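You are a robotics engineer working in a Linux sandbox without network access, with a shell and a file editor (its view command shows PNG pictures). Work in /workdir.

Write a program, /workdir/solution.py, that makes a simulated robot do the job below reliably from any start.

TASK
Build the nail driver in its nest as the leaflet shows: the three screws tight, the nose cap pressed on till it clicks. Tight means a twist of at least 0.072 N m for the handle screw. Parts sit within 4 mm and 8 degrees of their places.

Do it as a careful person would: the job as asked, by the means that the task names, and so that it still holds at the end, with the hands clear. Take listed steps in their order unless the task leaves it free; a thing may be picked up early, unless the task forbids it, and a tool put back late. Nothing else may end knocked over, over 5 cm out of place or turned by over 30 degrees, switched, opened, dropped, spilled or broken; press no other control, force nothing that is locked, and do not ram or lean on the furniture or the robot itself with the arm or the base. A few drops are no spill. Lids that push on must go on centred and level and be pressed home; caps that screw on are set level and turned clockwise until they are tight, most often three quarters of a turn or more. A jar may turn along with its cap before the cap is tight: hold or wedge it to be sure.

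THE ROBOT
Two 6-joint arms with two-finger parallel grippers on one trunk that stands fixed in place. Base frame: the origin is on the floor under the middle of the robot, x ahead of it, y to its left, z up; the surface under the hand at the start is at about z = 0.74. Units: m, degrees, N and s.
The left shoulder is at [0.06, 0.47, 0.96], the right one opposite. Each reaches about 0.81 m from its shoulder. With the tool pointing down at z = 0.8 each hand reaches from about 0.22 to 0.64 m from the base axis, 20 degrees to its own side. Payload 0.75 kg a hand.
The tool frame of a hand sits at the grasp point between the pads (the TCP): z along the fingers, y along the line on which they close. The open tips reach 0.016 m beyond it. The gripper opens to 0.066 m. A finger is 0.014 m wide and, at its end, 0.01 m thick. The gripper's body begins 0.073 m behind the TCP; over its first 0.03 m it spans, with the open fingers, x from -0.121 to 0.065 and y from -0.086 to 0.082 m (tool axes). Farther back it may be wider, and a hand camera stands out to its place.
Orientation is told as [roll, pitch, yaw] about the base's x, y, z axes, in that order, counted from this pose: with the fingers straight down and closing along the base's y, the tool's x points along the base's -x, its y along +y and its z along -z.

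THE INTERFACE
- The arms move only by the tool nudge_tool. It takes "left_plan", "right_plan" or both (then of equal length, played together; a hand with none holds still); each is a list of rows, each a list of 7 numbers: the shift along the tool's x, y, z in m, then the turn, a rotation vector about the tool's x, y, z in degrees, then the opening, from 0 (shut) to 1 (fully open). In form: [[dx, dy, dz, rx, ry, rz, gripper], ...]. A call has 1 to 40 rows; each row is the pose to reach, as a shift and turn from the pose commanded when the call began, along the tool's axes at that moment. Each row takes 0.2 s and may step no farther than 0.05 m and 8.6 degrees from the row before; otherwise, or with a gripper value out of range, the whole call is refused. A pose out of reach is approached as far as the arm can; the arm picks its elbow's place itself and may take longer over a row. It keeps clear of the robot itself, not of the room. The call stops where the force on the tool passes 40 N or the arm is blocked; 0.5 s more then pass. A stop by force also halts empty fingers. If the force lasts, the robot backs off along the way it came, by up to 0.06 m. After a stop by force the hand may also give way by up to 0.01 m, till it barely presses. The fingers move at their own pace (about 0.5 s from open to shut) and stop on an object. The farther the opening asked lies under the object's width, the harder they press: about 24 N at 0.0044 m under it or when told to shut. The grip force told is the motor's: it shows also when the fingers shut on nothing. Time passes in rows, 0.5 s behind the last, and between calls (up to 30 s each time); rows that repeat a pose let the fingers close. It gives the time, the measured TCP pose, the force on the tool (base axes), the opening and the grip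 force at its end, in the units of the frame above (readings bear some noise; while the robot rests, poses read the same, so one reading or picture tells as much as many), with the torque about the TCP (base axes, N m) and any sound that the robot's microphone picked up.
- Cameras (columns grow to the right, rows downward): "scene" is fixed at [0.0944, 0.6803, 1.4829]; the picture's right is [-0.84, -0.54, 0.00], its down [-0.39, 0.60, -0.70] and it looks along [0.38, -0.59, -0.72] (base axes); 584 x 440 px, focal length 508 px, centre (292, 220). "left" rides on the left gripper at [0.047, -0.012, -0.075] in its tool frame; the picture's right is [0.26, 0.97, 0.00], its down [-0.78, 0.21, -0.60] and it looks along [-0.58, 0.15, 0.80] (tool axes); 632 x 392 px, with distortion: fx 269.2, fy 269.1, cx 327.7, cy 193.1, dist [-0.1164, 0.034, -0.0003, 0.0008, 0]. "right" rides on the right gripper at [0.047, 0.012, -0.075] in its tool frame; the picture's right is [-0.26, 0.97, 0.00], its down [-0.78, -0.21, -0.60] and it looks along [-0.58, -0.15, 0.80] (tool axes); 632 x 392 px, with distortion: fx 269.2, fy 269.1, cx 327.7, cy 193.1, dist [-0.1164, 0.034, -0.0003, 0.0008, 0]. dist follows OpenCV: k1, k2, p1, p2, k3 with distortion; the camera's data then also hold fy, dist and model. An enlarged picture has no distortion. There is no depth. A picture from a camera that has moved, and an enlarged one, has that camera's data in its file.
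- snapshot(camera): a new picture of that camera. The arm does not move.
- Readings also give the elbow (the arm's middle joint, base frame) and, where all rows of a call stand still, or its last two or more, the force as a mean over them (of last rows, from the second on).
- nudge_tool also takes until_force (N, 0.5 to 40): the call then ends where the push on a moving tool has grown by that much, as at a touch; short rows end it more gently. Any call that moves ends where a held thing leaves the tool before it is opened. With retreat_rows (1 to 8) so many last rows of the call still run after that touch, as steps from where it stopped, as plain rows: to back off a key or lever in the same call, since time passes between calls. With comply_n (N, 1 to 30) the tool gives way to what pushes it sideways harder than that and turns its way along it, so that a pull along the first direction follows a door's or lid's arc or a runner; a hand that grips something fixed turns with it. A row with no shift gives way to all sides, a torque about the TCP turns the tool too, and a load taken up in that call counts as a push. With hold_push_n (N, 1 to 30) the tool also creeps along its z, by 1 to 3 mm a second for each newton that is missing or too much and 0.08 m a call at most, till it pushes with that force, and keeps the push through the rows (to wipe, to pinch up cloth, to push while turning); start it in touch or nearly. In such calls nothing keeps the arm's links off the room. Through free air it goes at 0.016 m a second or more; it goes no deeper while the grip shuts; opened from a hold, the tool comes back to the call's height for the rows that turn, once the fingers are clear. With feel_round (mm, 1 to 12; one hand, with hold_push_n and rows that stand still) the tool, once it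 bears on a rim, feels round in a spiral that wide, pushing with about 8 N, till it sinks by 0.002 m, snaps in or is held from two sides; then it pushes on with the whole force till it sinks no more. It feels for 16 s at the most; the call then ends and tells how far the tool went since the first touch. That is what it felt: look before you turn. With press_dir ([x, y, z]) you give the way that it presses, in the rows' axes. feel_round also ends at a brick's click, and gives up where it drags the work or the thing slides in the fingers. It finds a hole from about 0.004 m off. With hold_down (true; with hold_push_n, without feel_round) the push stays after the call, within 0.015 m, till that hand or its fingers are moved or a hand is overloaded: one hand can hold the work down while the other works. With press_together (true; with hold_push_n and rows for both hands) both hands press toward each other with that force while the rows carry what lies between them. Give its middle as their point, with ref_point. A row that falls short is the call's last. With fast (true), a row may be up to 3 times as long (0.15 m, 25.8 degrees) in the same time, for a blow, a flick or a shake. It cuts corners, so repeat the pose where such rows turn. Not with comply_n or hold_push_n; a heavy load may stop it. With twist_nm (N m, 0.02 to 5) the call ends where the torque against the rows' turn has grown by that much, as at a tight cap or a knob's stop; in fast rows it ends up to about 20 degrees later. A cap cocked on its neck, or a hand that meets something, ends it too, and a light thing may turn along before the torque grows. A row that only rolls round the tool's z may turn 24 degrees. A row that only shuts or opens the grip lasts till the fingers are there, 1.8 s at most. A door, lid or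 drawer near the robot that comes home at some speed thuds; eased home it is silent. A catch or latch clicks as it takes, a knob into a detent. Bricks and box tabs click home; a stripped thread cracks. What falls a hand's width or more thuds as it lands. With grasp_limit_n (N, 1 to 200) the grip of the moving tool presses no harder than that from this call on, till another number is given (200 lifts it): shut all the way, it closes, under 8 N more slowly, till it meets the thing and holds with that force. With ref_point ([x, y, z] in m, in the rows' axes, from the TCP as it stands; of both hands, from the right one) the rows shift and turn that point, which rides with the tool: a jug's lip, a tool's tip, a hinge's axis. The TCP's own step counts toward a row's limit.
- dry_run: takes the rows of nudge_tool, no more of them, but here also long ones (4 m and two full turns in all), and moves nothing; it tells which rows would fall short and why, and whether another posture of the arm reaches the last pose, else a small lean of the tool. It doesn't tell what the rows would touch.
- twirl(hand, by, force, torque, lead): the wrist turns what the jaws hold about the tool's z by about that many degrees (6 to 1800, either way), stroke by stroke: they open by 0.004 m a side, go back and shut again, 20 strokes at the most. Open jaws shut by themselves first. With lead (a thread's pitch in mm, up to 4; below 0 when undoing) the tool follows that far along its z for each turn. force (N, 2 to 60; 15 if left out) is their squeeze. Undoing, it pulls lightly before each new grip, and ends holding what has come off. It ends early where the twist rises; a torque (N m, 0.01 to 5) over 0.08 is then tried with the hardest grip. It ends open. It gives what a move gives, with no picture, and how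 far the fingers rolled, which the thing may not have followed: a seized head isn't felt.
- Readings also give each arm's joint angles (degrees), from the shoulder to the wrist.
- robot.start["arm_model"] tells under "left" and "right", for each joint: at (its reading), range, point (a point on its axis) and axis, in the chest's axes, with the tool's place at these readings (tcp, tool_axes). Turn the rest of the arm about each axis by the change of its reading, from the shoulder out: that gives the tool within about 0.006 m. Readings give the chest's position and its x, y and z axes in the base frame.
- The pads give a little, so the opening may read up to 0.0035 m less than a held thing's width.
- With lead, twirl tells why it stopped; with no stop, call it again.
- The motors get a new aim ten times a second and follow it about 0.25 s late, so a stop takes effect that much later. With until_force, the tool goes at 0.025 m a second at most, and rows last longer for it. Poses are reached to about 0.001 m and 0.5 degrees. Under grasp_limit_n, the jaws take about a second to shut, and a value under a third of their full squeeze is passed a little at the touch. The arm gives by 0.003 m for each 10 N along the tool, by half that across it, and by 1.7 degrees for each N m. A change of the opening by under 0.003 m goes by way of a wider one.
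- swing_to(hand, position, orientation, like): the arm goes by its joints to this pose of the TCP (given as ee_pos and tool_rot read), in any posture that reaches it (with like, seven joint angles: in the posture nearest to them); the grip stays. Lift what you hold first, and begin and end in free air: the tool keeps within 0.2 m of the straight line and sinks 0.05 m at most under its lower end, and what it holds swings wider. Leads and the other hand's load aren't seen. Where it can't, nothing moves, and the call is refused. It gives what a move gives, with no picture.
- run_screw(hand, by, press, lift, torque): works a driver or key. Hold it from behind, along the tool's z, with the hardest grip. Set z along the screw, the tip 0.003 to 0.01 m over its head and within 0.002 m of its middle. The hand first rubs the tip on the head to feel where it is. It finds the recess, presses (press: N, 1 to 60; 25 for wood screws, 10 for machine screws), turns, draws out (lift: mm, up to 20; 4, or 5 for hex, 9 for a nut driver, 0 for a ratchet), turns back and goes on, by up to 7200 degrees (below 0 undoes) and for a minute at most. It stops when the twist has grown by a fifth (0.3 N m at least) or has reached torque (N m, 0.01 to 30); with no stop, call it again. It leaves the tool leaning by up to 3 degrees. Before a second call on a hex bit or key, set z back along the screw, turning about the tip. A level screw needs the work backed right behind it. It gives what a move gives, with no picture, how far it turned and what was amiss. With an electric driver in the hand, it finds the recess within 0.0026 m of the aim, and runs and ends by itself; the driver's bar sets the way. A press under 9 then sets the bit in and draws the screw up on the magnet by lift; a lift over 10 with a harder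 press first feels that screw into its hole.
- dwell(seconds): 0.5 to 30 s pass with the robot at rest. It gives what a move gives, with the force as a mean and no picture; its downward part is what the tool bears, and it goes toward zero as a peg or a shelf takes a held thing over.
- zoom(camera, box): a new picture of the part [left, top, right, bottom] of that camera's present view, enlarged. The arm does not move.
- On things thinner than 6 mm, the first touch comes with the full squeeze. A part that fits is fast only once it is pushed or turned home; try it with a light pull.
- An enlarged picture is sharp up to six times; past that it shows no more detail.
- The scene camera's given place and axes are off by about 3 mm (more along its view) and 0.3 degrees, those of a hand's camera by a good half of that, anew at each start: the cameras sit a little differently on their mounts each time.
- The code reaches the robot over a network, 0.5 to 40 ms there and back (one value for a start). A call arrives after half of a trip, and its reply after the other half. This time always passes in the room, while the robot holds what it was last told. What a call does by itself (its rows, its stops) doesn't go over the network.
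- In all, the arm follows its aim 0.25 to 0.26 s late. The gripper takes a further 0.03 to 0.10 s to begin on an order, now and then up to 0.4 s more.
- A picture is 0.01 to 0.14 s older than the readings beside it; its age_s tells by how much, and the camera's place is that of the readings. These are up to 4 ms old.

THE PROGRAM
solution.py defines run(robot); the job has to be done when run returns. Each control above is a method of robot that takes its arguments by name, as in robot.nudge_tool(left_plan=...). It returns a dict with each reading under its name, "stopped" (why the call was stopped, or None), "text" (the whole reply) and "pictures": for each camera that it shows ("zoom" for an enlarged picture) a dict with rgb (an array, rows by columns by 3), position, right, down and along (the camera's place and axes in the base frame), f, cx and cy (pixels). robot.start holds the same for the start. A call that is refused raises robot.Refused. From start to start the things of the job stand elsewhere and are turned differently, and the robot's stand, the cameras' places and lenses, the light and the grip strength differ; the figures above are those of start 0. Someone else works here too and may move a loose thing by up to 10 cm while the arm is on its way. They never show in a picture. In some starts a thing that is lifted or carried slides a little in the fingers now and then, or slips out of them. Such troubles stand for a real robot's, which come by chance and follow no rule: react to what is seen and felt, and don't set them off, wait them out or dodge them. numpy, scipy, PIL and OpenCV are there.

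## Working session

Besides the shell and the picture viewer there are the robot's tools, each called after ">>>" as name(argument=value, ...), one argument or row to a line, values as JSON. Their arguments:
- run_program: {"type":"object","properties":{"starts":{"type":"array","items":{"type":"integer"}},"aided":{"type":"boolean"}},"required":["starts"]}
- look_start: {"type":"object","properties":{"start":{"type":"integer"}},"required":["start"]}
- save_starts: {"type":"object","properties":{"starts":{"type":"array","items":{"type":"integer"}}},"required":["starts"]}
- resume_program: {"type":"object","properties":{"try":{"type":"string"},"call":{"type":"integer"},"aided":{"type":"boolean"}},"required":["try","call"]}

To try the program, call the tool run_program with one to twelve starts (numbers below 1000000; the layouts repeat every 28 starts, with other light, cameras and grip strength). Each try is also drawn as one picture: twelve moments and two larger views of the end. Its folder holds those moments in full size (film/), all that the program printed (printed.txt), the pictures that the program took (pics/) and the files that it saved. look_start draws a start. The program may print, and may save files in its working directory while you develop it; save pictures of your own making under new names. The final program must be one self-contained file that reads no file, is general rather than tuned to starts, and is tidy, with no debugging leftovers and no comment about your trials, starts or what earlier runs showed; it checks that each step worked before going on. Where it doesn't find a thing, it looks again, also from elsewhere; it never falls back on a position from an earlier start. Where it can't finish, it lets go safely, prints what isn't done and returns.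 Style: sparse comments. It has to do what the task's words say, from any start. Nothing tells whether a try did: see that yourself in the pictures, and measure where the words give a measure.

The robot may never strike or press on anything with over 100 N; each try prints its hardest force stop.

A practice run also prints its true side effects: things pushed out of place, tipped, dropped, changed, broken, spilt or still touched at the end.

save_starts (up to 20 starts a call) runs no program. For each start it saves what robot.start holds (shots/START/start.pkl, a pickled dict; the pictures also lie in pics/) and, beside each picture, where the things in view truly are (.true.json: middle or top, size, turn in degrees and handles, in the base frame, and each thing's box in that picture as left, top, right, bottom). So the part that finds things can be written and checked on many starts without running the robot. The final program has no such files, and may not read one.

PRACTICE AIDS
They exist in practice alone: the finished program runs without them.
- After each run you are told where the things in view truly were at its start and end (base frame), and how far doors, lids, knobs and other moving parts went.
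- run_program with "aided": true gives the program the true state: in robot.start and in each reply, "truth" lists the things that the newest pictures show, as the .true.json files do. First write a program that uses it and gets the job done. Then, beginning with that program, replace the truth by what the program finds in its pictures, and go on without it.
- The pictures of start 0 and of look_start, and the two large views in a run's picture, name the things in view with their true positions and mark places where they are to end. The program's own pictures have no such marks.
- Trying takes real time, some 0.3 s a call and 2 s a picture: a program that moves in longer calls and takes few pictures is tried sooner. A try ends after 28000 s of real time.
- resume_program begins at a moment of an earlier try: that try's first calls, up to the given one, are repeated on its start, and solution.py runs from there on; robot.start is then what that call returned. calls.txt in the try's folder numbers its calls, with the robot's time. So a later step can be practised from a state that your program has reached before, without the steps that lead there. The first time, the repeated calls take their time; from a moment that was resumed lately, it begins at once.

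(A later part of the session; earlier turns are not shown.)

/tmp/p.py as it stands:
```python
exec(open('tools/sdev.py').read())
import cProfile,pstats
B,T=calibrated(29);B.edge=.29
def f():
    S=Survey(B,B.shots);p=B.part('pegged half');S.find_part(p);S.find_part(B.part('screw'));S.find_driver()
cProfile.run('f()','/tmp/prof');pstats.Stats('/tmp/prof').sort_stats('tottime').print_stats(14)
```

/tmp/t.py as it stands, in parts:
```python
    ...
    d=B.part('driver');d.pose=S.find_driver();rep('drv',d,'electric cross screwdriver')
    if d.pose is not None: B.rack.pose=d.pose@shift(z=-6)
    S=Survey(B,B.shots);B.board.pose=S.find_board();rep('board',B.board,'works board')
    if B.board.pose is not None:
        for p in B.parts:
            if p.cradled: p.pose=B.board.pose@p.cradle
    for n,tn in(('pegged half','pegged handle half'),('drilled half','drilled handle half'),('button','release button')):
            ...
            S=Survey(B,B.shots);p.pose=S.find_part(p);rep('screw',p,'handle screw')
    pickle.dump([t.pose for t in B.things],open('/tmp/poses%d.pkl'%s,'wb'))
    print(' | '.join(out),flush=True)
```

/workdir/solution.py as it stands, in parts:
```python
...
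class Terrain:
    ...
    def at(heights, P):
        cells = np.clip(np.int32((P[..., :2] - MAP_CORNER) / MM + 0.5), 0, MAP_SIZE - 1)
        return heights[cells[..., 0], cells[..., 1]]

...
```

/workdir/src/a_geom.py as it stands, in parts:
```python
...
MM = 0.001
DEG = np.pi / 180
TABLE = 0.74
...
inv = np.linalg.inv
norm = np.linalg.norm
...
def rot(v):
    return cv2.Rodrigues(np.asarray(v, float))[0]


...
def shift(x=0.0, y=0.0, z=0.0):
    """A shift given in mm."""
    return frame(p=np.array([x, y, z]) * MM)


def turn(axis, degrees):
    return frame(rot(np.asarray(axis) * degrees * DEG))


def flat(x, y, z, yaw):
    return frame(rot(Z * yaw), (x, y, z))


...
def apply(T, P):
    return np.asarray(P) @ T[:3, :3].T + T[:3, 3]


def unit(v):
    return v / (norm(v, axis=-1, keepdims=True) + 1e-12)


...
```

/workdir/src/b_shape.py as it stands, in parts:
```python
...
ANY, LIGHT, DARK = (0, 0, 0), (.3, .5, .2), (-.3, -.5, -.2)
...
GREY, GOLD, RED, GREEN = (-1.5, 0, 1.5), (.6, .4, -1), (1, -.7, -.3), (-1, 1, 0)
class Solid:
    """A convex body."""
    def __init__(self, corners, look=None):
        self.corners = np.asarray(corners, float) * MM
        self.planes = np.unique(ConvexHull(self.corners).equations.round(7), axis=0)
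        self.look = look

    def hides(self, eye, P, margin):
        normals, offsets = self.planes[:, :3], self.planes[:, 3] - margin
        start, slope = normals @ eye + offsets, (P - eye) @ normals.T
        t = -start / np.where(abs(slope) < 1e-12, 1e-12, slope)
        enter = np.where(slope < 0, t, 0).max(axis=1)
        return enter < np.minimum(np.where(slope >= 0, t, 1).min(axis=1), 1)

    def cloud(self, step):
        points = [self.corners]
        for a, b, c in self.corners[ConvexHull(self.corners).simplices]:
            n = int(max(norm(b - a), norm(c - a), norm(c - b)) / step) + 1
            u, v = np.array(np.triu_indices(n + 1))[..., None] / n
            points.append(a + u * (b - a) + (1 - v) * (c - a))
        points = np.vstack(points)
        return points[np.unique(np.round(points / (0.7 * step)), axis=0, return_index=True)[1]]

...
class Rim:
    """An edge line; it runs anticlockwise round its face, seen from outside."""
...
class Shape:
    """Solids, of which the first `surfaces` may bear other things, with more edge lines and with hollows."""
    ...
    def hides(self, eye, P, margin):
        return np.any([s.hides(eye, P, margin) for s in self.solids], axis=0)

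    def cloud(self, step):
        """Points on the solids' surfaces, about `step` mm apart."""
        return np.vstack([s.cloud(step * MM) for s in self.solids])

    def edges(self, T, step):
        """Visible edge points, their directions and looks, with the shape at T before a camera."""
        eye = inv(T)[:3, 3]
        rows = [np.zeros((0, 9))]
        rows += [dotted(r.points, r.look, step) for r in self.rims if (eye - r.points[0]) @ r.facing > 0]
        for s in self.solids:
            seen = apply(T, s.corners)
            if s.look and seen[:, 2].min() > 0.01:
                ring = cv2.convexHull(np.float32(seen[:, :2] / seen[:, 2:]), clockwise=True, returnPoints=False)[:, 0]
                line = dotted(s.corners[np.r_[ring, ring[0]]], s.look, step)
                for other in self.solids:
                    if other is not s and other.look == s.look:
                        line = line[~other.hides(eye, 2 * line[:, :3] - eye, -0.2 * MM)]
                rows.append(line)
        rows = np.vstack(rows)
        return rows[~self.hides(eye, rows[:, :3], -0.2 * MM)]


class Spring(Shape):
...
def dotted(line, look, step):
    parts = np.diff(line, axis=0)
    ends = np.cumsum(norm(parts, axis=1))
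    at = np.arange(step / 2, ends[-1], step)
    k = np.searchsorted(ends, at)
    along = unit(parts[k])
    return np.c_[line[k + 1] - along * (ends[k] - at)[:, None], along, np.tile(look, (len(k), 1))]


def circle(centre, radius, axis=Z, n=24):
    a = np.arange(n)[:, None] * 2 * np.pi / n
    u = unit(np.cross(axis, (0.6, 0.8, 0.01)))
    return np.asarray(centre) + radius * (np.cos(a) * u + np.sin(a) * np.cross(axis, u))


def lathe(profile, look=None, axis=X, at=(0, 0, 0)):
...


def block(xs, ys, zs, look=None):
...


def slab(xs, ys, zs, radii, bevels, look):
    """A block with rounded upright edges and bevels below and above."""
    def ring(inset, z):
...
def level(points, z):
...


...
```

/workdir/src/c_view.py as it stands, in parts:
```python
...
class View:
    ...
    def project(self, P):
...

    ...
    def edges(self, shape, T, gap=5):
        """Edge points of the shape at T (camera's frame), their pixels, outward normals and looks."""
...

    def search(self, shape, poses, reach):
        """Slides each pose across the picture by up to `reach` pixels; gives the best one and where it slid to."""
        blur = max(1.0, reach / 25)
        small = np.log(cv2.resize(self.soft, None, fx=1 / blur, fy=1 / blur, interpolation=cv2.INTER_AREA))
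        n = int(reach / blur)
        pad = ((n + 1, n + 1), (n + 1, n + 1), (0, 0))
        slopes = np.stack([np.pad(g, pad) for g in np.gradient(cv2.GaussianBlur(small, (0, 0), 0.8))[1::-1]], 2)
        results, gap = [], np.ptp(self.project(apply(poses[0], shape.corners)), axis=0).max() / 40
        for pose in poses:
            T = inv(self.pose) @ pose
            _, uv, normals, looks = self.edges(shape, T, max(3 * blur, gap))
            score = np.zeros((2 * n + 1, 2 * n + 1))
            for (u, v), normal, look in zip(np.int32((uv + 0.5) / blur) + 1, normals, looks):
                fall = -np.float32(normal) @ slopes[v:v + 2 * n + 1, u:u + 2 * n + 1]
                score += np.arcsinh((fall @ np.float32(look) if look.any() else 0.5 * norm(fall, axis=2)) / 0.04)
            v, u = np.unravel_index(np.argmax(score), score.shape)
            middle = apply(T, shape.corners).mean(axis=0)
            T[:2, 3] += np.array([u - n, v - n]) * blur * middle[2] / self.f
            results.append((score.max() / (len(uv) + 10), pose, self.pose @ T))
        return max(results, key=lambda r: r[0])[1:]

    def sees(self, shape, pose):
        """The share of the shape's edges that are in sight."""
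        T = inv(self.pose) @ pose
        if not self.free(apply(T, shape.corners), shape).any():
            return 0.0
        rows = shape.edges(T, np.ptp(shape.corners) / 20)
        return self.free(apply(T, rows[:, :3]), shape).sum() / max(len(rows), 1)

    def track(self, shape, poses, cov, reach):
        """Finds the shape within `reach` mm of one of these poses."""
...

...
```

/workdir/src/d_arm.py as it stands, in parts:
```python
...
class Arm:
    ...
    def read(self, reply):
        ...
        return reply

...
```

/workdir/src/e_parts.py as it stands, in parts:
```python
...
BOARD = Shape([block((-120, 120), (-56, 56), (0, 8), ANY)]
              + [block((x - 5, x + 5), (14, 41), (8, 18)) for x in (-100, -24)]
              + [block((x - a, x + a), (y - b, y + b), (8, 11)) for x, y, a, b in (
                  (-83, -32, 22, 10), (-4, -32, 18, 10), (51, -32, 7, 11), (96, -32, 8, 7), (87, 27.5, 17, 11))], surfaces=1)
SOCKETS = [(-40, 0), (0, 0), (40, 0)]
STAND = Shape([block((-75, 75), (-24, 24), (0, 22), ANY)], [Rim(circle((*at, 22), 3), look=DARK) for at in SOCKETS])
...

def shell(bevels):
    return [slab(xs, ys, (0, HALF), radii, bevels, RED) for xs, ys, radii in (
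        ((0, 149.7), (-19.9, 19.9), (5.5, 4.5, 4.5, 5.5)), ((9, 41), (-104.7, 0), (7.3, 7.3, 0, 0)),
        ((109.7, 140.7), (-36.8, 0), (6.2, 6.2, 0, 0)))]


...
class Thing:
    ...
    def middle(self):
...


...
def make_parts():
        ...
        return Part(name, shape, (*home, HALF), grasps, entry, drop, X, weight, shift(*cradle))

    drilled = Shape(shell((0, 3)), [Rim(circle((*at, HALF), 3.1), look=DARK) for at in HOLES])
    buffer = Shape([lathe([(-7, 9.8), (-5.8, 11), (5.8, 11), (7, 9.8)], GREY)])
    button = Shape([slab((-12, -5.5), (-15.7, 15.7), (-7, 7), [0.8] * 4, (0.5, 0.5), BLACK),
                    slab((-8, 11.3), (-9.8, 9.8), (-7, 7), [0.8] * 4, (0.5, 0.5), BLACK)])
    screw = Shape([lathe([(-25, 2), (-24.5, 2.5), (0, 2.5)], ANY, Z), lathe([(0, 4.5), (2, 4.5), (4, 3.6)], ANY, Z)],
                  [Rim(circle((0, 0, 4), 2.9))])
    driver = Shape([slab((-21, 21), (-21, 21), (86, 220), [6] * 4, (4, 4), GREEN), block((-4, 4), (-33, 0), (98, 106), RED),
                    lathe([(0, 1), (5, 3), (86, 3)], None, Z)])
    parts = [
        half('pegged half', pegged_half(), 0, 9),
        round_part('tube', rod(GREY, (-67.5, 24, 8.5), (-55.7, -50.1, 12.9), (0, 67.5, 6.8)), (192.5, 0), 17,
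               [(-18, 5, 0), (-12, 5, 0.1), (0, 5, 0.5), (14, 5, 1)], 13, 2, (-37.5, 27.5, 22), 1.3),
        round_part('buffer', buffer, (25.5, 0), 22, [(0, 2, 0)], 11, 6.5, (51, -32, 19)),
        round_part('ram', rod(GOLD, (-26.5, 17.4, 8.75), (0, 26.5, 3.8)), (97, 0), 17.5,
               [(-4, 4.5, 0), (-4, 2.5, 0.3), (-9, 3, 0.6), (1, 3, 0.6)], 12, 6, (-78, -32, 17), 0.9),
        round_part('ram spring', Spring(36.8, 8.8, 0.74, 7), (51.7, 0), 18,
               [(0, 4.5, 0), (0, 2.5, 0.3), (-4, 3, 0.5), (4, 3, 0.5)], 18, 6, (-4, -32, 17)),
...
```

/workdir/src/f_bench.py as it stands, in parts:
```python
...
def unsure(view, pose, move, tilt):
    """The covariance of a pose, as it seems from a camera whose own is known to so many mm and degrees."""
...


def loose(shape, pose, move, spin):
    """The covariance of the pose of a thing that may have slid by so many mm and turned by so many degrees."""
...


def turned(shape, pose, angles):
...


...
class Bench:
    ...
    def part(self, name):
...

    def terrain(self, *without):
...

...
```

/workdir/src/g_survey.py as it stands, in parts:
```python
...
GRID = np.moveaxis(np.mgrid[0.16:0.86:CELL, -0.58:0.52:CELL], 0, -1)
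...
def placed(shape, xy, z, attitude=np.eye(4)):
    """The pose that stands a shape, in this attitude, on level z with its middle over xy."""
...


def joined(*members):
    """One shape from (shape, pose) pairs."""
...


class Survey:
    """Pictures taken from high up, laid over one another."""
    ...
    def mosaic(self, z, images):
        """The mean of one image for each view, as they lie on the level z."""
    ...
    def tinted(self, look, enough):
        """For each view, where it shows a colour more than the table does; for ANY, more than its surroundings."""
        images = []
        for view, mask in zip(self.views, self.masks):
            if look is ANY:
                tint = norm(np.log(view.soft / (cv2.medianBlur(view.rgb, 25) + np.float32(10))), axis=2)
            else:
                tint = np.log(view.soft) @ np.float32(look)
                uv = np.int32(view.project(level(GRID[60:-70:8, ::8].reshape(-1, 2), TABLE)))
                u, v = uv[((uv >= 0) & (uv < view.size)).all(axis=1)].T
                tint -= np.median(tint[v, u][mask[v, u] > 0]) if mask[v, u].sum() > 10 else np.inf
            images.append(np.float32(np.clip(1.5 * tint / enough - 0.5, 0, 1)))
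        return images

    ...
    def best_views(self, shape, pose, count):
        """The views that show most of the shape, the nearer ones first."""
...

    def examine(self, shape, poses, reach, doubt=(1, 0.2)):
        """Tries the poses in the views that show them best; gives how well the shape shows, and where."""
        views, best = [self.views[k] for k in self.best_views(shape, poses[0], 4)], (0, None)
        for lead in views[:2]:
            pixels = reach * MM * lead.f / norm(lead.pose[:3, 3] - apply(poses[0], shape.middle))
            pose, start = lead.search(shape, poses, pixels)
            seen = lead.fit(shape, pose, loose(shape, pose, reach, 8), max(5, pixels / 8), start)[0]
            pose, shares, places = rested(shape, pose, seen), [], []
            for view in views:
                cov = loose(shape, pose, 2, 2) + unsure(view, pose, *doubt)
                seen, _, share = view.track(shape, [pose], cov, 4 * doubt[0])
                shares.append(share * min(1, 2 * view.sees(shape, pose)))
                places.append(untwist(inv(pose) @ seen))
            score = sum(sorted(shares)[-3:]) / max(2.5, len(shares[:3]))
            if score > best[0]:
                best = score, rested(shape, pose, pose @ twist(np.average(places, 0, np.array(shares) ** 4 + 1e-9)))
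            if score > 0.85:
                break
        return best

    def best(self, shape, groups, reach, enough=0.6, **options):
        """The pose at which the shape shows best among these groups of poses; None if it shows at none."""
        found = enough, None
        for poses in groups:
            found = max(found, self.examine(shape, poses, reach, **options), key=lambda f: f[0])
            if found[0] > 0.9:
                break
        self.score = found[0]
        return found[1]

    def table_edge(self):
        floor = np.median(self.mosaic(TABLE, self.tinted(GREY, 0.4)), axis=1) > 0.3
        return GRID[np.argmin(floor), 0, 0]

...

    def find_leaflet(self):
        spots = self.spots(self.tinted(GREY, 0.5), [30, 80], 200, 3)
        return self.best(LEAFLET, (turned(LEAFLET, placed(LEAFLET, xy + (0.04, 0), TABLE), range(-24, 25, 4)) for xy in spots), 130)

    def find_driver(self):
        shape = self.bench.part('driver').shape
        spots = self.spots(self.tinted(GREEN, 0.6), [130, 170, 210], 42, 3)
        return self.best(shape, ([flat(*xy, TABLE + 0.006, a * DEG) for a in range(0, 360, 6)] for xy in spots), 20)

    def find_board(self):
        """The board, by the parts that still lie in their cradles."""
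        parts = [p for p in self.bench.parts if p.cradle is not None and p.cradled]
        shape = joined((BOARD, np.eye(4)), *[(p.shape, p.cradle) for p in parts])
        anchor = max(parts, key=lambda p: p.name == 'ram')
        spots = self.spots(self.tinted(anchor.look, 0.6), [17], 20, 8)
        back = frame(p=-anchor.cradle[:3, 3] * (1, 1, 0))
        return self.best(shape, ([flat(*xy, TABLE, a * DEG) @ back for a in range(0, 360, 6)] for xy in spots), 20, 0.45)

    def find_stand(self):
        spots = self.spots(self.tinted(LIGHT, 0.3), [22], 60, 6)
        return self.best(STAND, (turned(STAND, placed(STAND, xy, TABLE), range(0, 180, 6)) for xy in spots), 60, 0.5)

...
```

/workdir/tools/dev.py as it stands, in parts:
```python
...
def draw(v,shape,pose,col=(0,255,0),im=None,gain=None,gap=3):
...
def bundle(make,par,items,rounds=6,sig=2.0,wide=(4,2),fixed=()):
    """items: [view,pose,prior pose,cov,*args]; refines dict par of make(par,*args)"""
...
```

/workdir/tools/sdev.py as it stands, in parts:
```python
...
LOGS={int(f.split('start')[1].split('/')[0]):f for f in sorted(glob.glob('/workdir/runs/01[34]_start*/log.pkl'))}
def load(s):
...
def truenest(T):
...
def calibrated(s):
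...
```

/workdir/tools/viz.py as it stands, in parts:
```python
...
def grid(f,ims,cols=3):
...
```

```bash
cd /workdir; python3 - <<'E'
s=open('src/c_view.py').read()
a=s.index("    def search(");b=s.index("    def sees(")
s=s[:a]+'''    def search(self, shape, poses, reach):
        """Slides each pose across the picture by up to `reach` pixels; gives the best one and where it slid to."""
        blur = max(1.0, reach / 14)
        n = int(reach / blur)
        corners = self.project(np.vstack([apply(T, shape.corners) for T in poses]))
        low = np.int32(np.clip(corners.min(axis=0) - reach - 4, 0, self.size - 8 * blur))
        high = np.int32(np.clip(corners.max(axis=0) + reach + 4, low + 8 * blur, self.size))
        crop = self.soft[low[1]:high[1], low[0]:high[0]]
        small = cv2.GaussianBlur(np.log(cv2.resize(crop, None, fx=1 / blur, fy=1 / blur, interpolation=cv2.INTER_AREA)), (0, 0), 0.8)
        slopes = np.array([cv2.split(cv2.Sobel(small, -1, *d, ksize=1, scale=-0.5)) for d in ((1, 0), (0, 1))])
        slopes = np.pad(slopes, [(0, 0)] * 2 + [(n + 1, n + 2)] * 2)
        windows = np.lib.stride_tricks.sliding_window_view(slopes, (2 * n + 1,) * 2, (2, 3))
        results, gap = [], max(2.5 * blur, np.ptp(corners, axis=0).max() / 35)
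        for pose in poses:
            T = inv(self.pose) @ pose
            _, uv, normals, looks = self.edges(shape, T, gap)
            u, v = (np.int32((uv - low + 0.5) / blur) + 1).T
            fall = np.einsum('dcnvu,nd->ncvu', windows[:, :, v, u], np.float32(normals))
            shown = np.einsum('ncvu,nc->nvu', fall, np.float32(looks))
            plain = ~looks.any(axis=1)
            shown[plain] = 0.5 * np.sqrt(np.einsum('ncvu,ncvu->nvu', fall[plain], fall[plain]))
            score = (shown / (abs(shown) + 0.08)).sum(axis=0)
            v, u = np.unravel_index(np.argmax(score), score.shape)
            T[:2, 3] += np.array([u - n, v - n]) * blur * apply(T, shape.middle)[2] / self.f
            results.append((score.max() / (len(uv) + 10), pose, self.pose @ T))
        return max(results, key=lambda r: r[0])[1:]

'''+s[b:]
open('src/c_view.py','w').write(s)
s=open('src/b_shape.py').read()
a=s.index("    def hides(self, eye, P, margin):\n        normals");b=s.index("    def cloud(self, step):\n        points")
s=s[:a]+'''    def hides(self, eye, P, margin):
        sight, centre = P - eye, self.centre - eye
        aside = centre @ centre - (sight @ centre) ** 2 / np.einsum('ij,ij->i', sight, sight)
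        near = aside < (self.radius + margin) ** 2
        if near.any():
            normals, offsets = self.planes[:, :3], self.planes[:, 3] - margin
            start, slope = normals @ eye + offsets, sight[near] @ normals.T + 1e-15
            t = -start / slope
            near[near] = np.where(slope < 0, t, 0).max(axis=1) < np.where(slope > 0, t, 1).min(axis=1, initial=1)
        return near

'''+s[b:]
s=s.replace("        self.look = look\n\n    def hides","        self.look, self.centre = look, self.corners.mean(axis=0)\n        self.radius = norm(self.corners - self.centre, axis=1).max() + MM\n\n    def hides")
s=s.replace("    return np.c_[line[k + 1] - along * (ends[k] - at)[:, None], along, np.tile(look, (len(k), 1))]","    return np.hstack([line[k + 1] - along * (ends[k] - at)[:, None], along, np.zeros_like(along) + look])")
s=s.replace("line = dotted(s.corners[np.r_[ring, ring[0]]], s.look, step)","line = dotted(s.corners[np.append(ring, ring[0])], s.look, step)")
s=s.replace("""                    if other is not s and other.look == s.look:
""","""                    if other is not s and other.look == s.look and norm(other.centre - s.centre) < other.radius + s.radius:
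""")
open('src/b_shape.py','w').write(s)
s=open('src/a_geom.py').read()
s=s.replace("    return v / (norm(v, axis=-1, keepdims=True) + 1e-12)","    return v / np.sqrt(np.sum(v * v, axis=-1, keepdims=True) + 1e-24)")
open('src/a_geom.py','w').write(s)
E
python3 /tmp/p.py | cut -c1-150 | tail -22
```

```text
         2241927 function calls in 10.734 seconds

   Ordered by: internal time
   List reduced from 302 to 14 due to restriction <14>

   ncalls  tottime  percall  cumtime  percall filename:lineno(function)
      240    1.120    0.005    1.120    0.005 {warpPerspective}
    14564    0.743    0.000    1.048    0.000 /workdir/src/b_shape.py:19(hides)
       12    0.679    0.057    2.293    0.191 /workdir/src/g_survey.py:29(mosaic)
   106804    0.610    0.000    0.610    0.000 {method 'reduce' of 'numpy.ufunc' objects}
       20    0.431    0.022    0.431    0.022 {medianBlur}
       13    0.412    0.032    0.425    0.033 /workdir/src/b_shape.py:39(top)
      137    0.375    0.003    4.225    0.031 /workdir/src/c_view.py:61(fit)
      240    0.336    0.001    0.336    0.001 {blur}
      137    0.320    0.002    2.065    0.015 /workdir/src/c_view.py:92(search)
     8088    0.270    0.000    0.973    0.000 /workdir/src/b_shape.py:106(dotted)
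    17366    0.244    0.000    0.244    0.000 {built-in method numpy._core._multiarray_umath.c_einsum}
     1672    0.226    0.000    2.367    0.001 /workdir/src/b_shape.py:72(edges)
     3346    0.210    0.000    0.657    0.000 /workdir/src/a_geom.py:30(rotvec)
```

```bash
cd /workdir; cat > /tmp/d.py <<'E'
exec(open('tools/sdev.py').read())
def make(p):
    return Shape([slab((-p['w'],p['w']),(-p['w2'],p['w2']),(p['z0'],p['z1']),[p['r']]*4,(p['b0'],p['b1']),GREEN),
      block((-p['bw'],p['bw']),(-p['bl'],0),(p['bz']-4,p['bz']+4),RED),
      lathe([(p['m0'],p['r0']),(p['m1'],p['r1']),(p['m2'],p['r2'])],GOLD,Z,(0,p['my'],0))],
      [Rim([(s*21,-s*p['pw'],p['p0']),(s*21,s*p['pw'],p['p0']),(s*21,s*p['pw'],p['p1']),(s*21,-s*p['pw'],p['p1'])],s*X,(.3,-.8,.2)) for s in(1,-1)])
par=dict(w=21,w2=21,z0=86,z1=220,r=5,b0=4,b1=4,bw=4,bl=33,bz=102,m0=80,r0=11,m1=170,r1=15,m2=183,r2=10,my=90,pw=15,p0=115,p1=180)
items=[]
for s in LOGS:
    B,T=calibrated(s);S=Survey(B,B.shots);D=B.nest.pose@inv(truenest(T));e=T['electric cross screwdriver'][0]
    P=D@flat(*e['centre'][:2],.746,e['yaw']*DEG);sh=make(par)
    for k in S.best_views(sh,P,3):
        v=S.views[k];cov=unsure(v,P,2,.4)+loose(sh,P,1,.5)
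        if v.sees(sh,P)>.6: items.append([v,v.track(sh,[P],cov,5)[0],P,cov])
print(len(items))
par=bundle(make,par,items,6,sig=5,wide=(8,2.5),fixed=('z1',))
sh=make(par);items.sort(key=lambda it:-norm((it[0].pose[:3,3]-it[1][:3,3])[:2]))
ims=[]
for it in items[:24:2]:
    im=draw(it[0],sh,it[1],(0,0,255),gap=2);c=np.int32(it[0].project(apply(it[1],[0,.04,.15])));im=np.pad(im,((130,130),(130,130),(0,0)))
    c=np.clip(c,0,[632,389]);ims.append(cv2.resize(im[c[1]:c[1]+260,c[0]:c[0]+260],None,fx=1.4,fy=1.4))
grid('/tmp/m.png',ims,4)
E
python3 /tmp/d.py
```

```text
36
good 0.597 step 1.00
good 0.712 step 1.00
good 0.779 step 1.00
good 0.781 step 1.00
good 0.788 step 1.00
good 0.789 step 1.00
w=20.17(0.06) w2=20.43(0.05) z0=89.03(0.99) r=4.37(0.17) b0=5.12(1.01) b1=6.26(0.29) bw=3.52(0.19) bl=30.58(0.21) bz=98.44(1.04) m0=85.65(0.64) r0=11.99(0.09) m1=168.92(0.59) r1=14.88(0.05) m2=177.43(0.73) r2=13.09(0.23) my=89.95(0.14) pw=12.93(0.05) p0=118.68(0.49) p1=185.63(0.53)
```

View /tmp/m.png

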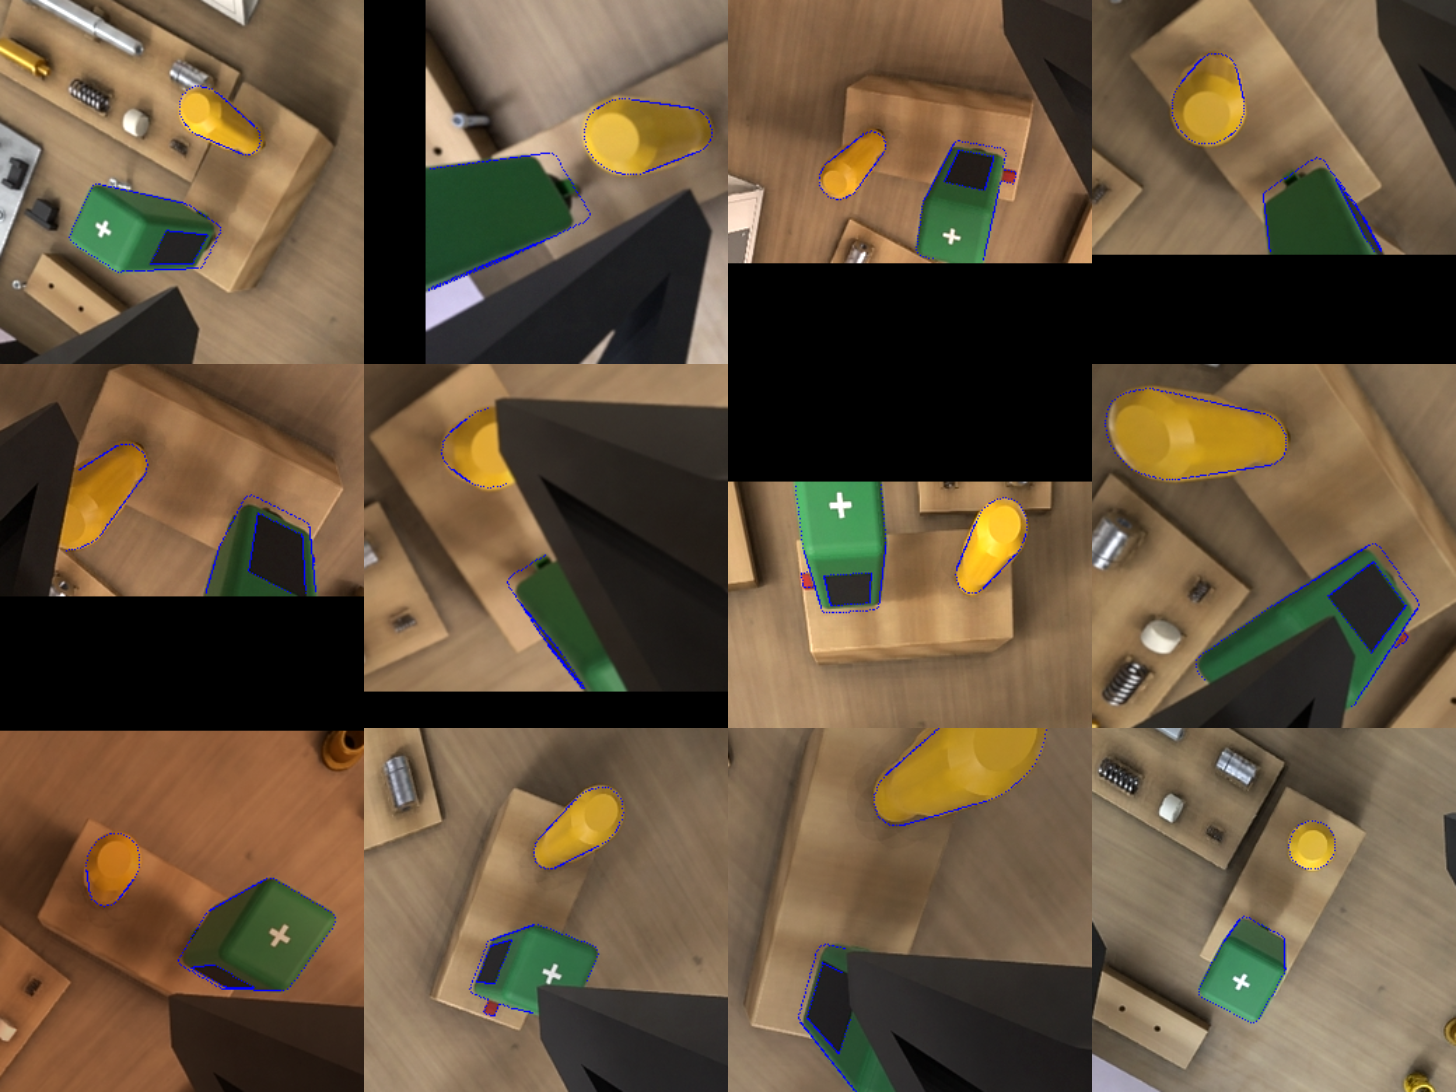

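```bash
cd /workdir; cat > /tmp/d.py <<'E'
exec(open('tools/sdev.py').read())
def drv(p):
    a,b=p['ca'],p['cb']
    return Shape([slab((-p['w'],p['w']),(-p['w'],p['w']),(p['z0'],p['z1']),[p['r']]*4,(p['b0'],p['b1']),GREEN),
      block((-p['bw'],p['bw']),(-p['bl'],-10),(p['bz']-3.5,p['bz']+3.5),RED),
      lathe([(86,12),(169,15),(p['m2'],p['r2'])],GOLD,Z,(0,90,0)),block((-p['kx'],p['kx']),(p['k0'],p['k1']),(-6,p['kz']),ANY)],
      [Rim([(s*20.5,-s*p['pw'],p['p0']),(s*20.5,s*p['pw'],p['p0']),(s*20.5,s*p['pw'],p['p1']),(s*20.5,-s*p['pw'],p['p1'])],s*X,(.3,-.8,.2)) for s in(1,-1)]
      +[Rim(level(np.vstack([np.array([(a,-b),(a,b),(b,b)])@rot(Z*k*np.pi/2)[:2,:2].T for k in range(4)]),p['z1']),look=LIGHT)])
def stand(p): return Shape([block((-p['l'],p['l']),(-p['w'],p['w']),(0,p['h']),ANY)],[Rim(circle((k*p['d'],0,p['h']),p['r']),look=DARK) for k in(-1,0,1)])
def leaf(p): return Shape([Solid([(x,y,z) for x,z in((0,0),(150,275),(200,0)) for y in(-200,200)])],[Rim([(p['x'],p['w'],200),(0,p['w'],p['z']),(0,-p['w'],p['z']),(p['x'],-p['w'],200)],(-.87,0,.5),GREY,False)])
P1=dict(w=20.3,z0=110,z1=220,r=4.4,b0=4,b1=6,bw=3.5,bl=30.6,bz=100,m2=180,r2=11,pw=13,p0=118.7,p1=185.6,ca=6,cb=1.2,kx=38,k0=-33,k1=126,kz=64)
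P2=dict(l=75,w=24,h=22,d=40,r=3);P3=dict(x=112,w=213,z=2)
I1,I2,I3=[],[],[]
for s in LOGS:
    B,T=calibrated(s);S=Survey(B,B.shots);D=B.nest.pose@inv(truenest(T));e=T['electric cross screwdriver'][0];B.edge=B.nest.pose[0,3]-.168
    st=T['screw stand'][0]
    L=[(drv(P1),D@flat(*e['centre'][:2],.746,e['yaw']*DEG),I1),(stand(P2),D@flat(*st['centre'][:2],TABLE,st['yaw']*DEG),I2)]
    if s in(29,36,43,44,52,55): L.append((leaf(P3),S.find_leaflet(),I3))
    for sh,P,items in L:
        if P is None: print(s,'none');continue
        for k in S.best_views(sh,P,3):
            v=S.views[k];cov=unsure(v,P,2,.4)+loose(sh,P,1,.5)
            if v.sees(sh,P)>.5: items.append([v,v.track(sh,[P],cov,5)[0],P,cov])
ims=[]
for make,par,items,c0,n in((drv,P1,I1,[0,.04,.13],6),(stand,P2,I2,[0,0,0],3),(leaf,P3,I3,[0,.2,0],3)):
    par=bundle(make,par,items,6,sig=5,wide=(8,2.5),fixed=('z1',))
    sh=make(par);items.sort(key=lambda it:-norm((it[0].pose[:3,3]-it[1][:3,3])[:2]))
    for it in items[:2*n:2]:
        im=draw(it[0],sh,it[1],(0,0,255),gap=2);c=np.int32(it[0].project(apply(it[1],c0)));im=np.pad(im,((130,130),(130,130),(0,0)))
        c=np.clip(c,0,[632,389]);ims.append(cv2.resize(im[c[1]:c[1]+260,c[0]:c[0]+260],None,fx=1.3,fy=1.3))
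grid('/tmp/m.png',ims,4)
E
python3 /tmp/d.py | grep -v good
```

```text
29 none
36 none
43 none
55 none
w=20.47(0.03) z0=109.60(3.49) r=5.31(0.12) b0=3.76(3.49) b1=5.40(0.19) bw=3.63(0.17) bl=30.47(0.20) bz=100.82(0.52) m2=175.06(0.41) r2=13.98(0.14) pw=12.94(0.05) p0=120.71(0.25) p1=186.17(0.26) ca=5.11(0.10) cb=1.19(0.06) kx=38.02(0.05) k0=-34.48(0.11) k1=126.45(0.12) kz=59.11(0.35)
l=74.64(0.13) w=23.91(0.06) h=20.65(0.46) d=41.83(4.79) r=2.01(1.99)
x=109.60(1.73) w=209.69(0.92) z=7.05(2.30)
```

View /tmp/m.png

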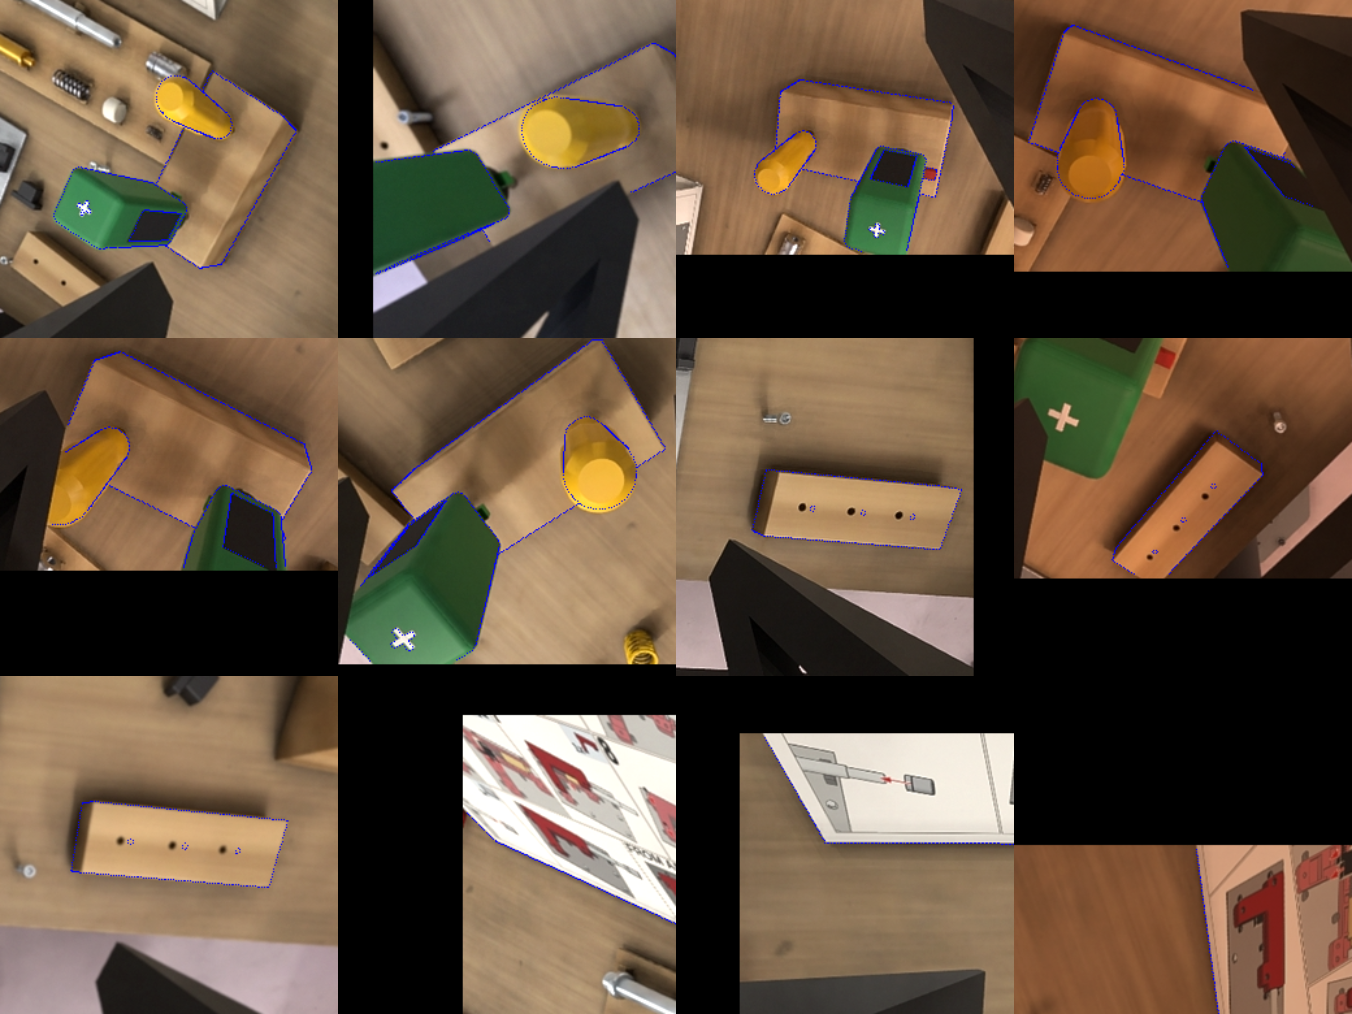

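```bash
cd /workdir; python3 - <<'E'
s=open('src/e_parts.py').read()
a=s.index("SOCKETS = ");b=s.index("def shell")
s=s[:a]+'''SOCKETS = [(-48, 0), (-8, 0), (32, 0)]
STAND = Shape([block((-74.7, 74.7), (-24, 24), (0, 21), ANY)], [Rim(circle((*at, 21.5), 3), look=DARK) for at in SOCKETS])
RACK = Shape([block((-38, 38), (-34.5, 126.5), (-6, 60), ANY),
              lathe([(86, 12), (169, 15), (175, 14), (183, 10)], GOLD, Z, (0, 90, 0))])
LEAFLET = Shape([Solid([(x, y, z) for x, z in ((-3, 0), (152, 280), (200, 0)) for y in (-212, 212)])],
                [Rim([(45, 210, 85), (0, 210, 5), (0, -210, 5), (45, -210, 85)], (-.87, 0, .5), GREY, False)])


'''+s[b:]
a=s.index("    driver = Shape(");b=s.index("    parts = [")
s=s[:a]+'''    cross = np.vstack([apply(turn(Z, a), [(5.1, -1.2, 220), (5.1, 1.2, 220), (1.2, 1.2, 220)]) for a in (0, 90, 180, 270)])
    pads = [Rim([(s * 20.5, s * y, z) for y, z in ((-13, 120.5), (13, 120.5), (13, 186), (-13, 186))], s * X, (.3, -.8, .2))
            for s in (1, -1)]
    driver = Shape([slab((-20.5, 20.5), (-20.5, 20.5), (110, 220), [5.3] * 4, (4, 5.4), GREEN),
                    block((-3.6, 3.6), (-30.5, -10), (97.3, 104.3), RED), lathe([(86, 12), (110, 15)], None, Z),
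                    lathe([(0, 1), (5, 3), (86, 3)], None, Z)], [Rim(cross, look=LIGHT), *pads])
'''+s[b:]
open('src/e_parts.py','w').write(s)
s=open('src/g_survey.py').read()
s=s.replace("images.append(np.float32(np.clip(1.5 * tint / enough - 0.5, 0, 1)))","images.append(np.float32(np.clip(tint / enough, -0.3, 1)))")
s=s.replace("self.tinted(GREY, 0.4)), axis=1) > 0.3","self.tinted(GREY, 0.4)), axis=1) > 0.4")
a=s.index("    def find_leaflet");b=s.index("    def find_board")
s=s[:a]+'''    def find_leaflet(self):
        white = (self.mosaic(TABLE, self.tinted(GREY, 0.5)) > 0.5) & (GRID[..., 0] > self.bench.nest.middle[0] + 0.1)
        _, labels, stats, _ = cv2.connectedComponentsWithStats(cv2.morphologyEx(np.uint8(white), cv2.MORPH_OPEN, np.ones((3, 3))))
        groups = []
        for label in 1 + np.argsort(-stats[1:, cv2.CC_STAT_AREA])[:2]:
            points = GRID[labels == label]
            y = np.mean(np.percentile(points[:, 1], (3, 97)))
            x = points[abs(points[:, 1] - y) < 0.03, 0].min(initial=1)
            groups.append([flat(x, y, TABLE, a * DEG) for a in range(-24, 25, 3)])
        return self.best(LEAFLET, groups, 90, 0.5)

    def find_driver(self):
        """The electric screwdriver, as it stands in its block."""
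        shape = joined((self.bench.part('driver').shape, np.eye(4)), (RACK, np.eye(4)))
        spots = self.spots(self.tinted(GREEN, 0.6), [130, 170, 210], 42, 3)
        return self.best(shape, ([flat(*xy, TABLE + 0.006, a * DEG) for a in range(0, 360, 8)] for xy in spots), 25, 0.5)

'''+s[b:]
s=s.replace("self.spots(self.tinted(LIGHT, 0.3), [22], 60, 6)","self.spots(self.tinted((.8, .4, -.6), 0.4), [21], 60, 6)").replace("range(0, 180, 6)) for xy in spots), 60, 0.5)","range(0, 360, 8)) for xy in spots), 60, 0.6)")
s=s.replace("if found[0] > 0.9:","if found[0] > 0.8:").replace("if score > 0.85:","if score > 0.8:")
s=s.replace("shape = joined((BOARD, np.eye(4)), *[(p.shape, p.cradle) for p in parts])","shape = joined((Shape(BOARD.solids[:1]), np.eye(4)), *[(p.shape, p.cradle) for p in parts])")
s=s.replace("@ back for a in range(0, 360, 6)]","@ back for a in range(0, 360, 8)]")
open('src/g_survey.py','w').write(s)
s=open('/tmp/t.py').read()
s=s.replace("d.pose@shift(z=-6)","d.pose")
a=s.index("    for p in B.parts:\n        if p.name=='screw'");b=s.index("    pickle.dump")
open('/tmp/t.py','w').write(s[:a]+s[b:])
E
export OMP_NUM_THREADS=1 OPENBLAS_NUM_THREADS=1; (python3 /tmp/t.py 28 29 30 31 32 35 36 > /tmp/o1 &  python3 /tmp/t.py 39 43 44 49 52 55 > /tmp/o2; wait); cat /tmp/o1 /tmp/o2
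```

```text
28 edge -168 | leaf 0.50 NONE (1s) | drv 0.78 e6 y0 (2s) | board 0.83 e1 y0 (3s) | pegg 0.96 e1 y0 (2s) | dril 0.88 e1 y0 (1s) | butt 0.95 e0 y-1 (1s) | stand 0.85 e1 y-0 (1s)
29 edge -169 | leaf 0.50 NONE (1s) | drv 0.91 e6 y-1 (1s) | board 0.86 e1 y-0 (1s) | pegg 0.90 e1 y-0 (2s) | dril 0.94 e2 y-0 (1s) | butt 0.95 e1 y-1 (1s) | stand 0.90 e1 y-1 (1s)
30 edge -168 | leaf 0.50 NONE (1s) | drv 0.94 e5 y-1 (1s) | board 0.84 e1 y-0 (1s) | pegg 0.90 e1 y-1 (4s) | dril 0.96 e0 y-0 (1s) | butt 0.99 e1 y-0 (1s) | stand 0.92 e0 y-0 (1s)
31 edge -168 | leaf 0.50 NONE (1s) | drv 0.86 e6 y-0 (1s) | board 0.80 e3 y1 (9s) | pegg 0.97 e1 y1 (4s) | dril 0.96 e1 y-0 (1s) | butt 0.98 e1 y1 (2s) | stand 0.84 e2 y0 (1s)
32 edge -169 | leaf 0.50 NONE (1s) | drv 0.85 e5 y-0 (1s) | board 0.83 e1 y-1 (3s) | pegg 0.93 e0 y-0 (3s) | dril 0.97 e1 y-0 (1s) | butt 1.00 e1 y-0 (1s) | stand 0.89 e0 y-0 (1s)
35 edge -167 | leaf 0.50 NONE (1s) | drv 0.87 e5 y1 (1s) | board 0.83 e0 y0 (1s) | pegg 0.95 e1 y1 (3s) | dril 0.90 e0 y1 (1s) | butt 0.95 e1 y1 (1s) | stand 0.89 e1 y1 (1s)
36 edge -165 | leaf 0.50 NONE (1s) | drv 0.91 e6 y0 (1s) | board 0.80 e1 y1 (3s) | pegg 0.78 e2 y1 (6s) | dril 0.97 e1 y1 (1s) | butt 0.99 e1 y1 (1s) | stand 0.90 e0 y0 (1s)
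39 edge -168 | leaf 0.50 NONE (1s) | drv 0.92 e5 y0 (1s) | board 0.81 e1 y0 (1s) | pegg 0.97 e1 y0 (1s) | dril 0.95 e1 y-0 (1s) | butt 1.00 e0 y1 (1s) | stand 0.91 e1 y0 (1s)
43 edge -171 | leaf 0.50 NONE (1s) | drv 0.81 e5 y-1 (1s) | board 0.75 e3 y-1 (8s) | pegg 0.83 e2 y-2 (2s) | dril 0.86 e1 y-1 (1s) | butt 0.98 e1 y-1 (1s) | stand 0.69 e7 y179 (3s)
44 edge -167 | leaf 0.50 NONE (1s) | drv 0.78 e9 y0 (3s) | board 0.88 e1 y1 (6s) | pegg 0.94 e3 y0 (2s) | dril 0.90 e4 y0 (1s) | butt 0.94 e1 y1 (1s) | stand 0.92 e2 y-0 (1s)
49 edge -168 | leaf 0.50 NONE (1s) | drv 0.86 e5 y0 (1s) | board 0.80 (5s) | pegg 0.86 e1 y0 (2s) | dril 0.86 e1 y0 (1s) | butt 0.89 e1 y0 (1s) | stand 0.88 e1 y-0 (1s)
52 edge -167 | leaf 0.50 NONE (1s) | drv 0.85 e7 y0 (2s) | board 0.86 e1 y-0 (2s) | pegg 0.94 e1 y1 (2s) | dril 0.86 e1 y0 (1s) | butt 0.85 e1 y0 (1s) | stand 0.91 e1 y0 (1s)
55 edge -167 | leaf 0.50 NONE (1s) | drv 0.84 e5 y1 (1s) | board 0.87 e0 y0 (1s) | pegg 0.94 e0 y1 (3s) | dril 0.90 e1 y0 (1s) | butt 0.83 e1 y0 (1s) | stand 0.91 e0 y0 (1s)
```

```bash
cd /workdir; sed -i 's/for x, z in ((-3, 0), (152, 280), (200, 0)) for y in (-212, 212)/for x, z in ((-1, 0), (154, 280), (200, 0)) for y in (-210, 210)/' src/e_parts.py
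cat > /tmp/t2.py <<'E'
exec(open('tools/sdev.py').read())
ims=[]
for s in (list(LOGS) if len(sys.argv)<2 else map(int,sys.argv[1:])):
    B,T=calibrated(s);t=time.time();D=B.nest.pose@inv(truenest(T))
    for th,p in zip(B.things,pickle.load(open('/tmp/poses%d.pkl'%s,'rb'))): th.pose=p
    S=Survey(B,B.shots);B.edge=S.table_edge();B.leaflet.pose=S.find_leaflet();txt='%d leaf %.2f'%(s,S.score)
    pickle.dump([t.pose for t in B.things],open('/tmp/poses%d.pkl'%s,'wb'))
    S=Survey(B,B.shots);part=B.part('screw');terrain=B.terrain();images=S.tinted(ANY,.6)
    tr=np.array([apply(D,u['centre'])[:2] for u in T['handle screw']])
    for att,angles in part.rests:
        c=apply(att,part.shape.corners);*sides,h=np.ptp(c,axis=0)/MM;txt+='\n   '
        for xy in S.spots(images,np.linspace(.5*h,h,3)+(h>25)*3,.8*np.sqrt(np.prod(sides)),10):
            g=terrain.at(terrain.exact,xy)
            if g>TABLE+.009: txt+=' [on]';continue
            sc,P=S.examine(part.shape,turned(part.shape,placed(part.shape,xy,g,att),angles),15)
            if P is None: txt+=' [none]';continue
            e=norm(tr-apply(P,part.shape.middle)[:2],axis=1).min()/MM
            txt+=' *%.2f e%.0f'%(sc,e) if e<8 else ' (%.2f %.0f,%.0f)'%(sc,*xy/MM)
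    print(txt,'%.0fs'%(time.time()-t),flush=True)
E
export OMP_NUM_THREADS=1 OPENBLAS_NUM_THREADS=1; (python3 /tmp/t2.py 28 29 30 31 32 35 36 > /tmp/o1 &  python3 /tmp/t2.py 39 43 44 49 52 55 > /tmp/o2; wait); cat /tmp/o1 /tmp/o2
```

```text
28 leaf 0.87
    (0.52 402,398) (0.44 386,398) (0.37 538,-580) (0.19 636,-550) (0.31 576,398) (0.35 562,398) (0.23 806,402) (0.45 366,398) (0.45 320,-538) (0.48 344,398)
    (0.43 396,-580) (0.29 636,-554) (0.68 460,-580) (0.65 448,94) (0.64 570,-6) (0.70 568,-226) (0.56 448,4) (0.51 462,-536) (0.58 448,74) (0.57 514,2) 7s
29 leaf 0.99
    (0.32 434,302) (0.28 478,506) (0.55 512,246) (0.55 424,-64) (0.52 494,304) (0.30 688,294) (0.36 648,486) *0.93 e0 (0.66 496,286) (0.36 658,506)
    (0.87 506,296) (0.76 500,-6) (0.68 446,298) (0.48 512,250) (0.56 650,490) (0.83 592,296) (0.61 712,294) (0.67 500,-28) (0.65 498,26) (0.74 386,296) 9s
30 leaf 0.72
    *0.81 e0 (0.52 338,-304) (0.49 338,-290) *0.84 e0 (0.34 606,506) *0.92 e1 (0.38 426,504) (0.54 362,220) (0.12 270,304) (0.51 338,-394)
    (0.79 446,-98) (0.69 446,-8) (0.56 558,-124) (0.59 494,-104) (0.22 340,-400) (0.75 446,26) (0.48 598,490) (0.70 448,-62) (0.63 548,-270) (0.61 446,-28) 8s
31 leaf 0.76
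    (0.54 436,354) (0.42 618,354) (0.40 604,354) (0.45 376,-222) *0.91 e2 (0.44 420,354) (0.52 374,-246) *0.83 e1 *0.83 e1 (0.67 374,-268)
    (0.65 574,-14) (0.61 628,-28) (0.49 632,-310) (0.58 372,-570) (0.47 528,-572) (0.51 654,-34) (0.40 368,202) (0.75 446,-564) *0.52 e8 (0.63 498,46) 10s
32 leaf 0.88
    *0.84 e1 (0.46 420,350) (0.41 432,350) *0.99 e0 *0.93 e1 (0.45 320,-580) (0.64 346,-238) (0.38 526,-438) (0.44 460,350) (0.15 828,352)
    (0.42 540,-580) (0.58 586,-56) (0.58 454,-48) (0.67 454,42) (0.44 568,-400) (0.77 394,-570) (0.69 452,76) (0.62 590,-286) (0.66 476,-580) (0.57 526,-48) 9s
35 leaf 0.93
    *0.89 e1 (0.16 640,496) (0.22 470,512) (0.50 422,-52) (0.13 650,514) (0.62 600,296) (0.13 762,316) (0.14 790,316) (0.47 394,-392) (0.70 580,-120)
    (0.40 626,-90) (0.43 500,0) (0.57 634,-312) (0.75 500,-20) (0.42 398,-392) (0.59 500,-90) (0.73 612,304) (0.58 346,-182) (0.60 666,304) (0.76 502,-172) 9s
36 leaf 0.98
    *0.54 e1 (0.59 332,-580) (0.43 656,-568) (0.43 610,406) (0.41 600,406) (0.52 350,-210) (0.49 586,406) (0.74 394,-530) (0.67 394,-580) (0.25 812,410)
    (0.80 406,-580) (0.63 324,-534) (0.72 468,-532) (0.65 408,-516) (0.61 396,-530) (0.43 648,-548) (0.50 452,98) (0.60 454,8) (0.26 762,-580) (0.46 532,-532) 7s
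39 leaf 0.99
    (0.17 694,480) *0.86 e1 (0.43 398,482) *0.86 e0 (0.37 426,456) (0.66 344,66) (0.59 700,140) (0.52 346,-360) (0.54 346,-336) (0.19 606,462)
    (0.42 350,-450) (0.85 592,-392) (0.67 454,-146) (0.59 454,-56) (0.32 398,490) (0.70 454,-164) (0.74 454,-76) (0.70 456,-124) (0.70 454,-28) (0.54 298,-236) 9s
43 leaf 0.91
    (0.66 526,-368) (0.57 438,388) (0.24 808,-580) (0.34 392,-236) (0.32 408,442) (0.49 496,440) (0.30 688,440) (0.65 368,-492) (0.29 798,438) (0.24 386,442)
    (0.63 528,-92) (0.81 570,-138) (0.81 436,-558) (0.65 630,34) (0.50 572,-494) (0.71 366,-562) (0.74 388,-544) (0.72 452,-538) (0.71 436,-490) (0.61 510,-492) 9s
44 leaf 0.98
    *0.87 e1 (0.55 300,-218) (0.65 536,362) (0.49 302,-184) (0.54 304,-168) (0.27 770,458) (0.54 304,-158) (0.30 810,-566) (0.47 556,-298) (0.50 306,-138)
    (0.51 394,58) (0.72 348,-532) (0.48 280,-478) (0.67 558,-182) (0.57 404,-480) (0.66 394,-28) (0.78 348,-468) (0.56 240,-34) (0.51 394,148) (0.54 472,-484) 9s
49 leaf 0.56
    (0.37 466,446) (0.31 406,446) (0.29 422,446) (0.25 344,446) (0.26 434,446) (0.34 366,446) (0.28 332,446) (0.32 380,446) (0.28 320,446) (0.30 648,446)
    (0.59 368,-556) (0.67 392,-538) (0.75 368,-486) (0.76 456,-468) (0.60 512,-552) (0.76 514,-484) (0.76 442,-550) (0.77 454,-532) (0.67 528,-476) (0.53 502,56) 9s
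52 leaf 0.93
    *0.63 e2 (0.32 420,354) (0.57 298,158) (0.42 440,354) (0.41 398,354) *0.93 e1 (0.52 292,-254) (0.49 566,286) (0.61 292,-218) (0.18 202,354)
    (0.67 486,-246) (0.47 492,-580) (0.44 474,-580) (0.65 398,-44) (0.76 556,-304) (0.29 294,156) (0.58 398,46) (0.71 398,76) (0.72 398,-64) (0.58 398,26) 9s
55 leaf 0.87
    (0.28 666,496) (0.19 678,474) (0.25 680,484) *0.82 e0 (0.22 446,486) *0.84 e1 (0.19 476,468) *0.85 e1 (0.35 644,446) (0.12 654,462)
    *0.43 e1 (0.23 680,480) (0.24 446,490) (0.76 670,256) (0.76 494,-14) (0.86 502,-68) (0.76 590,254) (0.71 556,254) (0.64 350,-18) (0.48 622,-164) 8s
```

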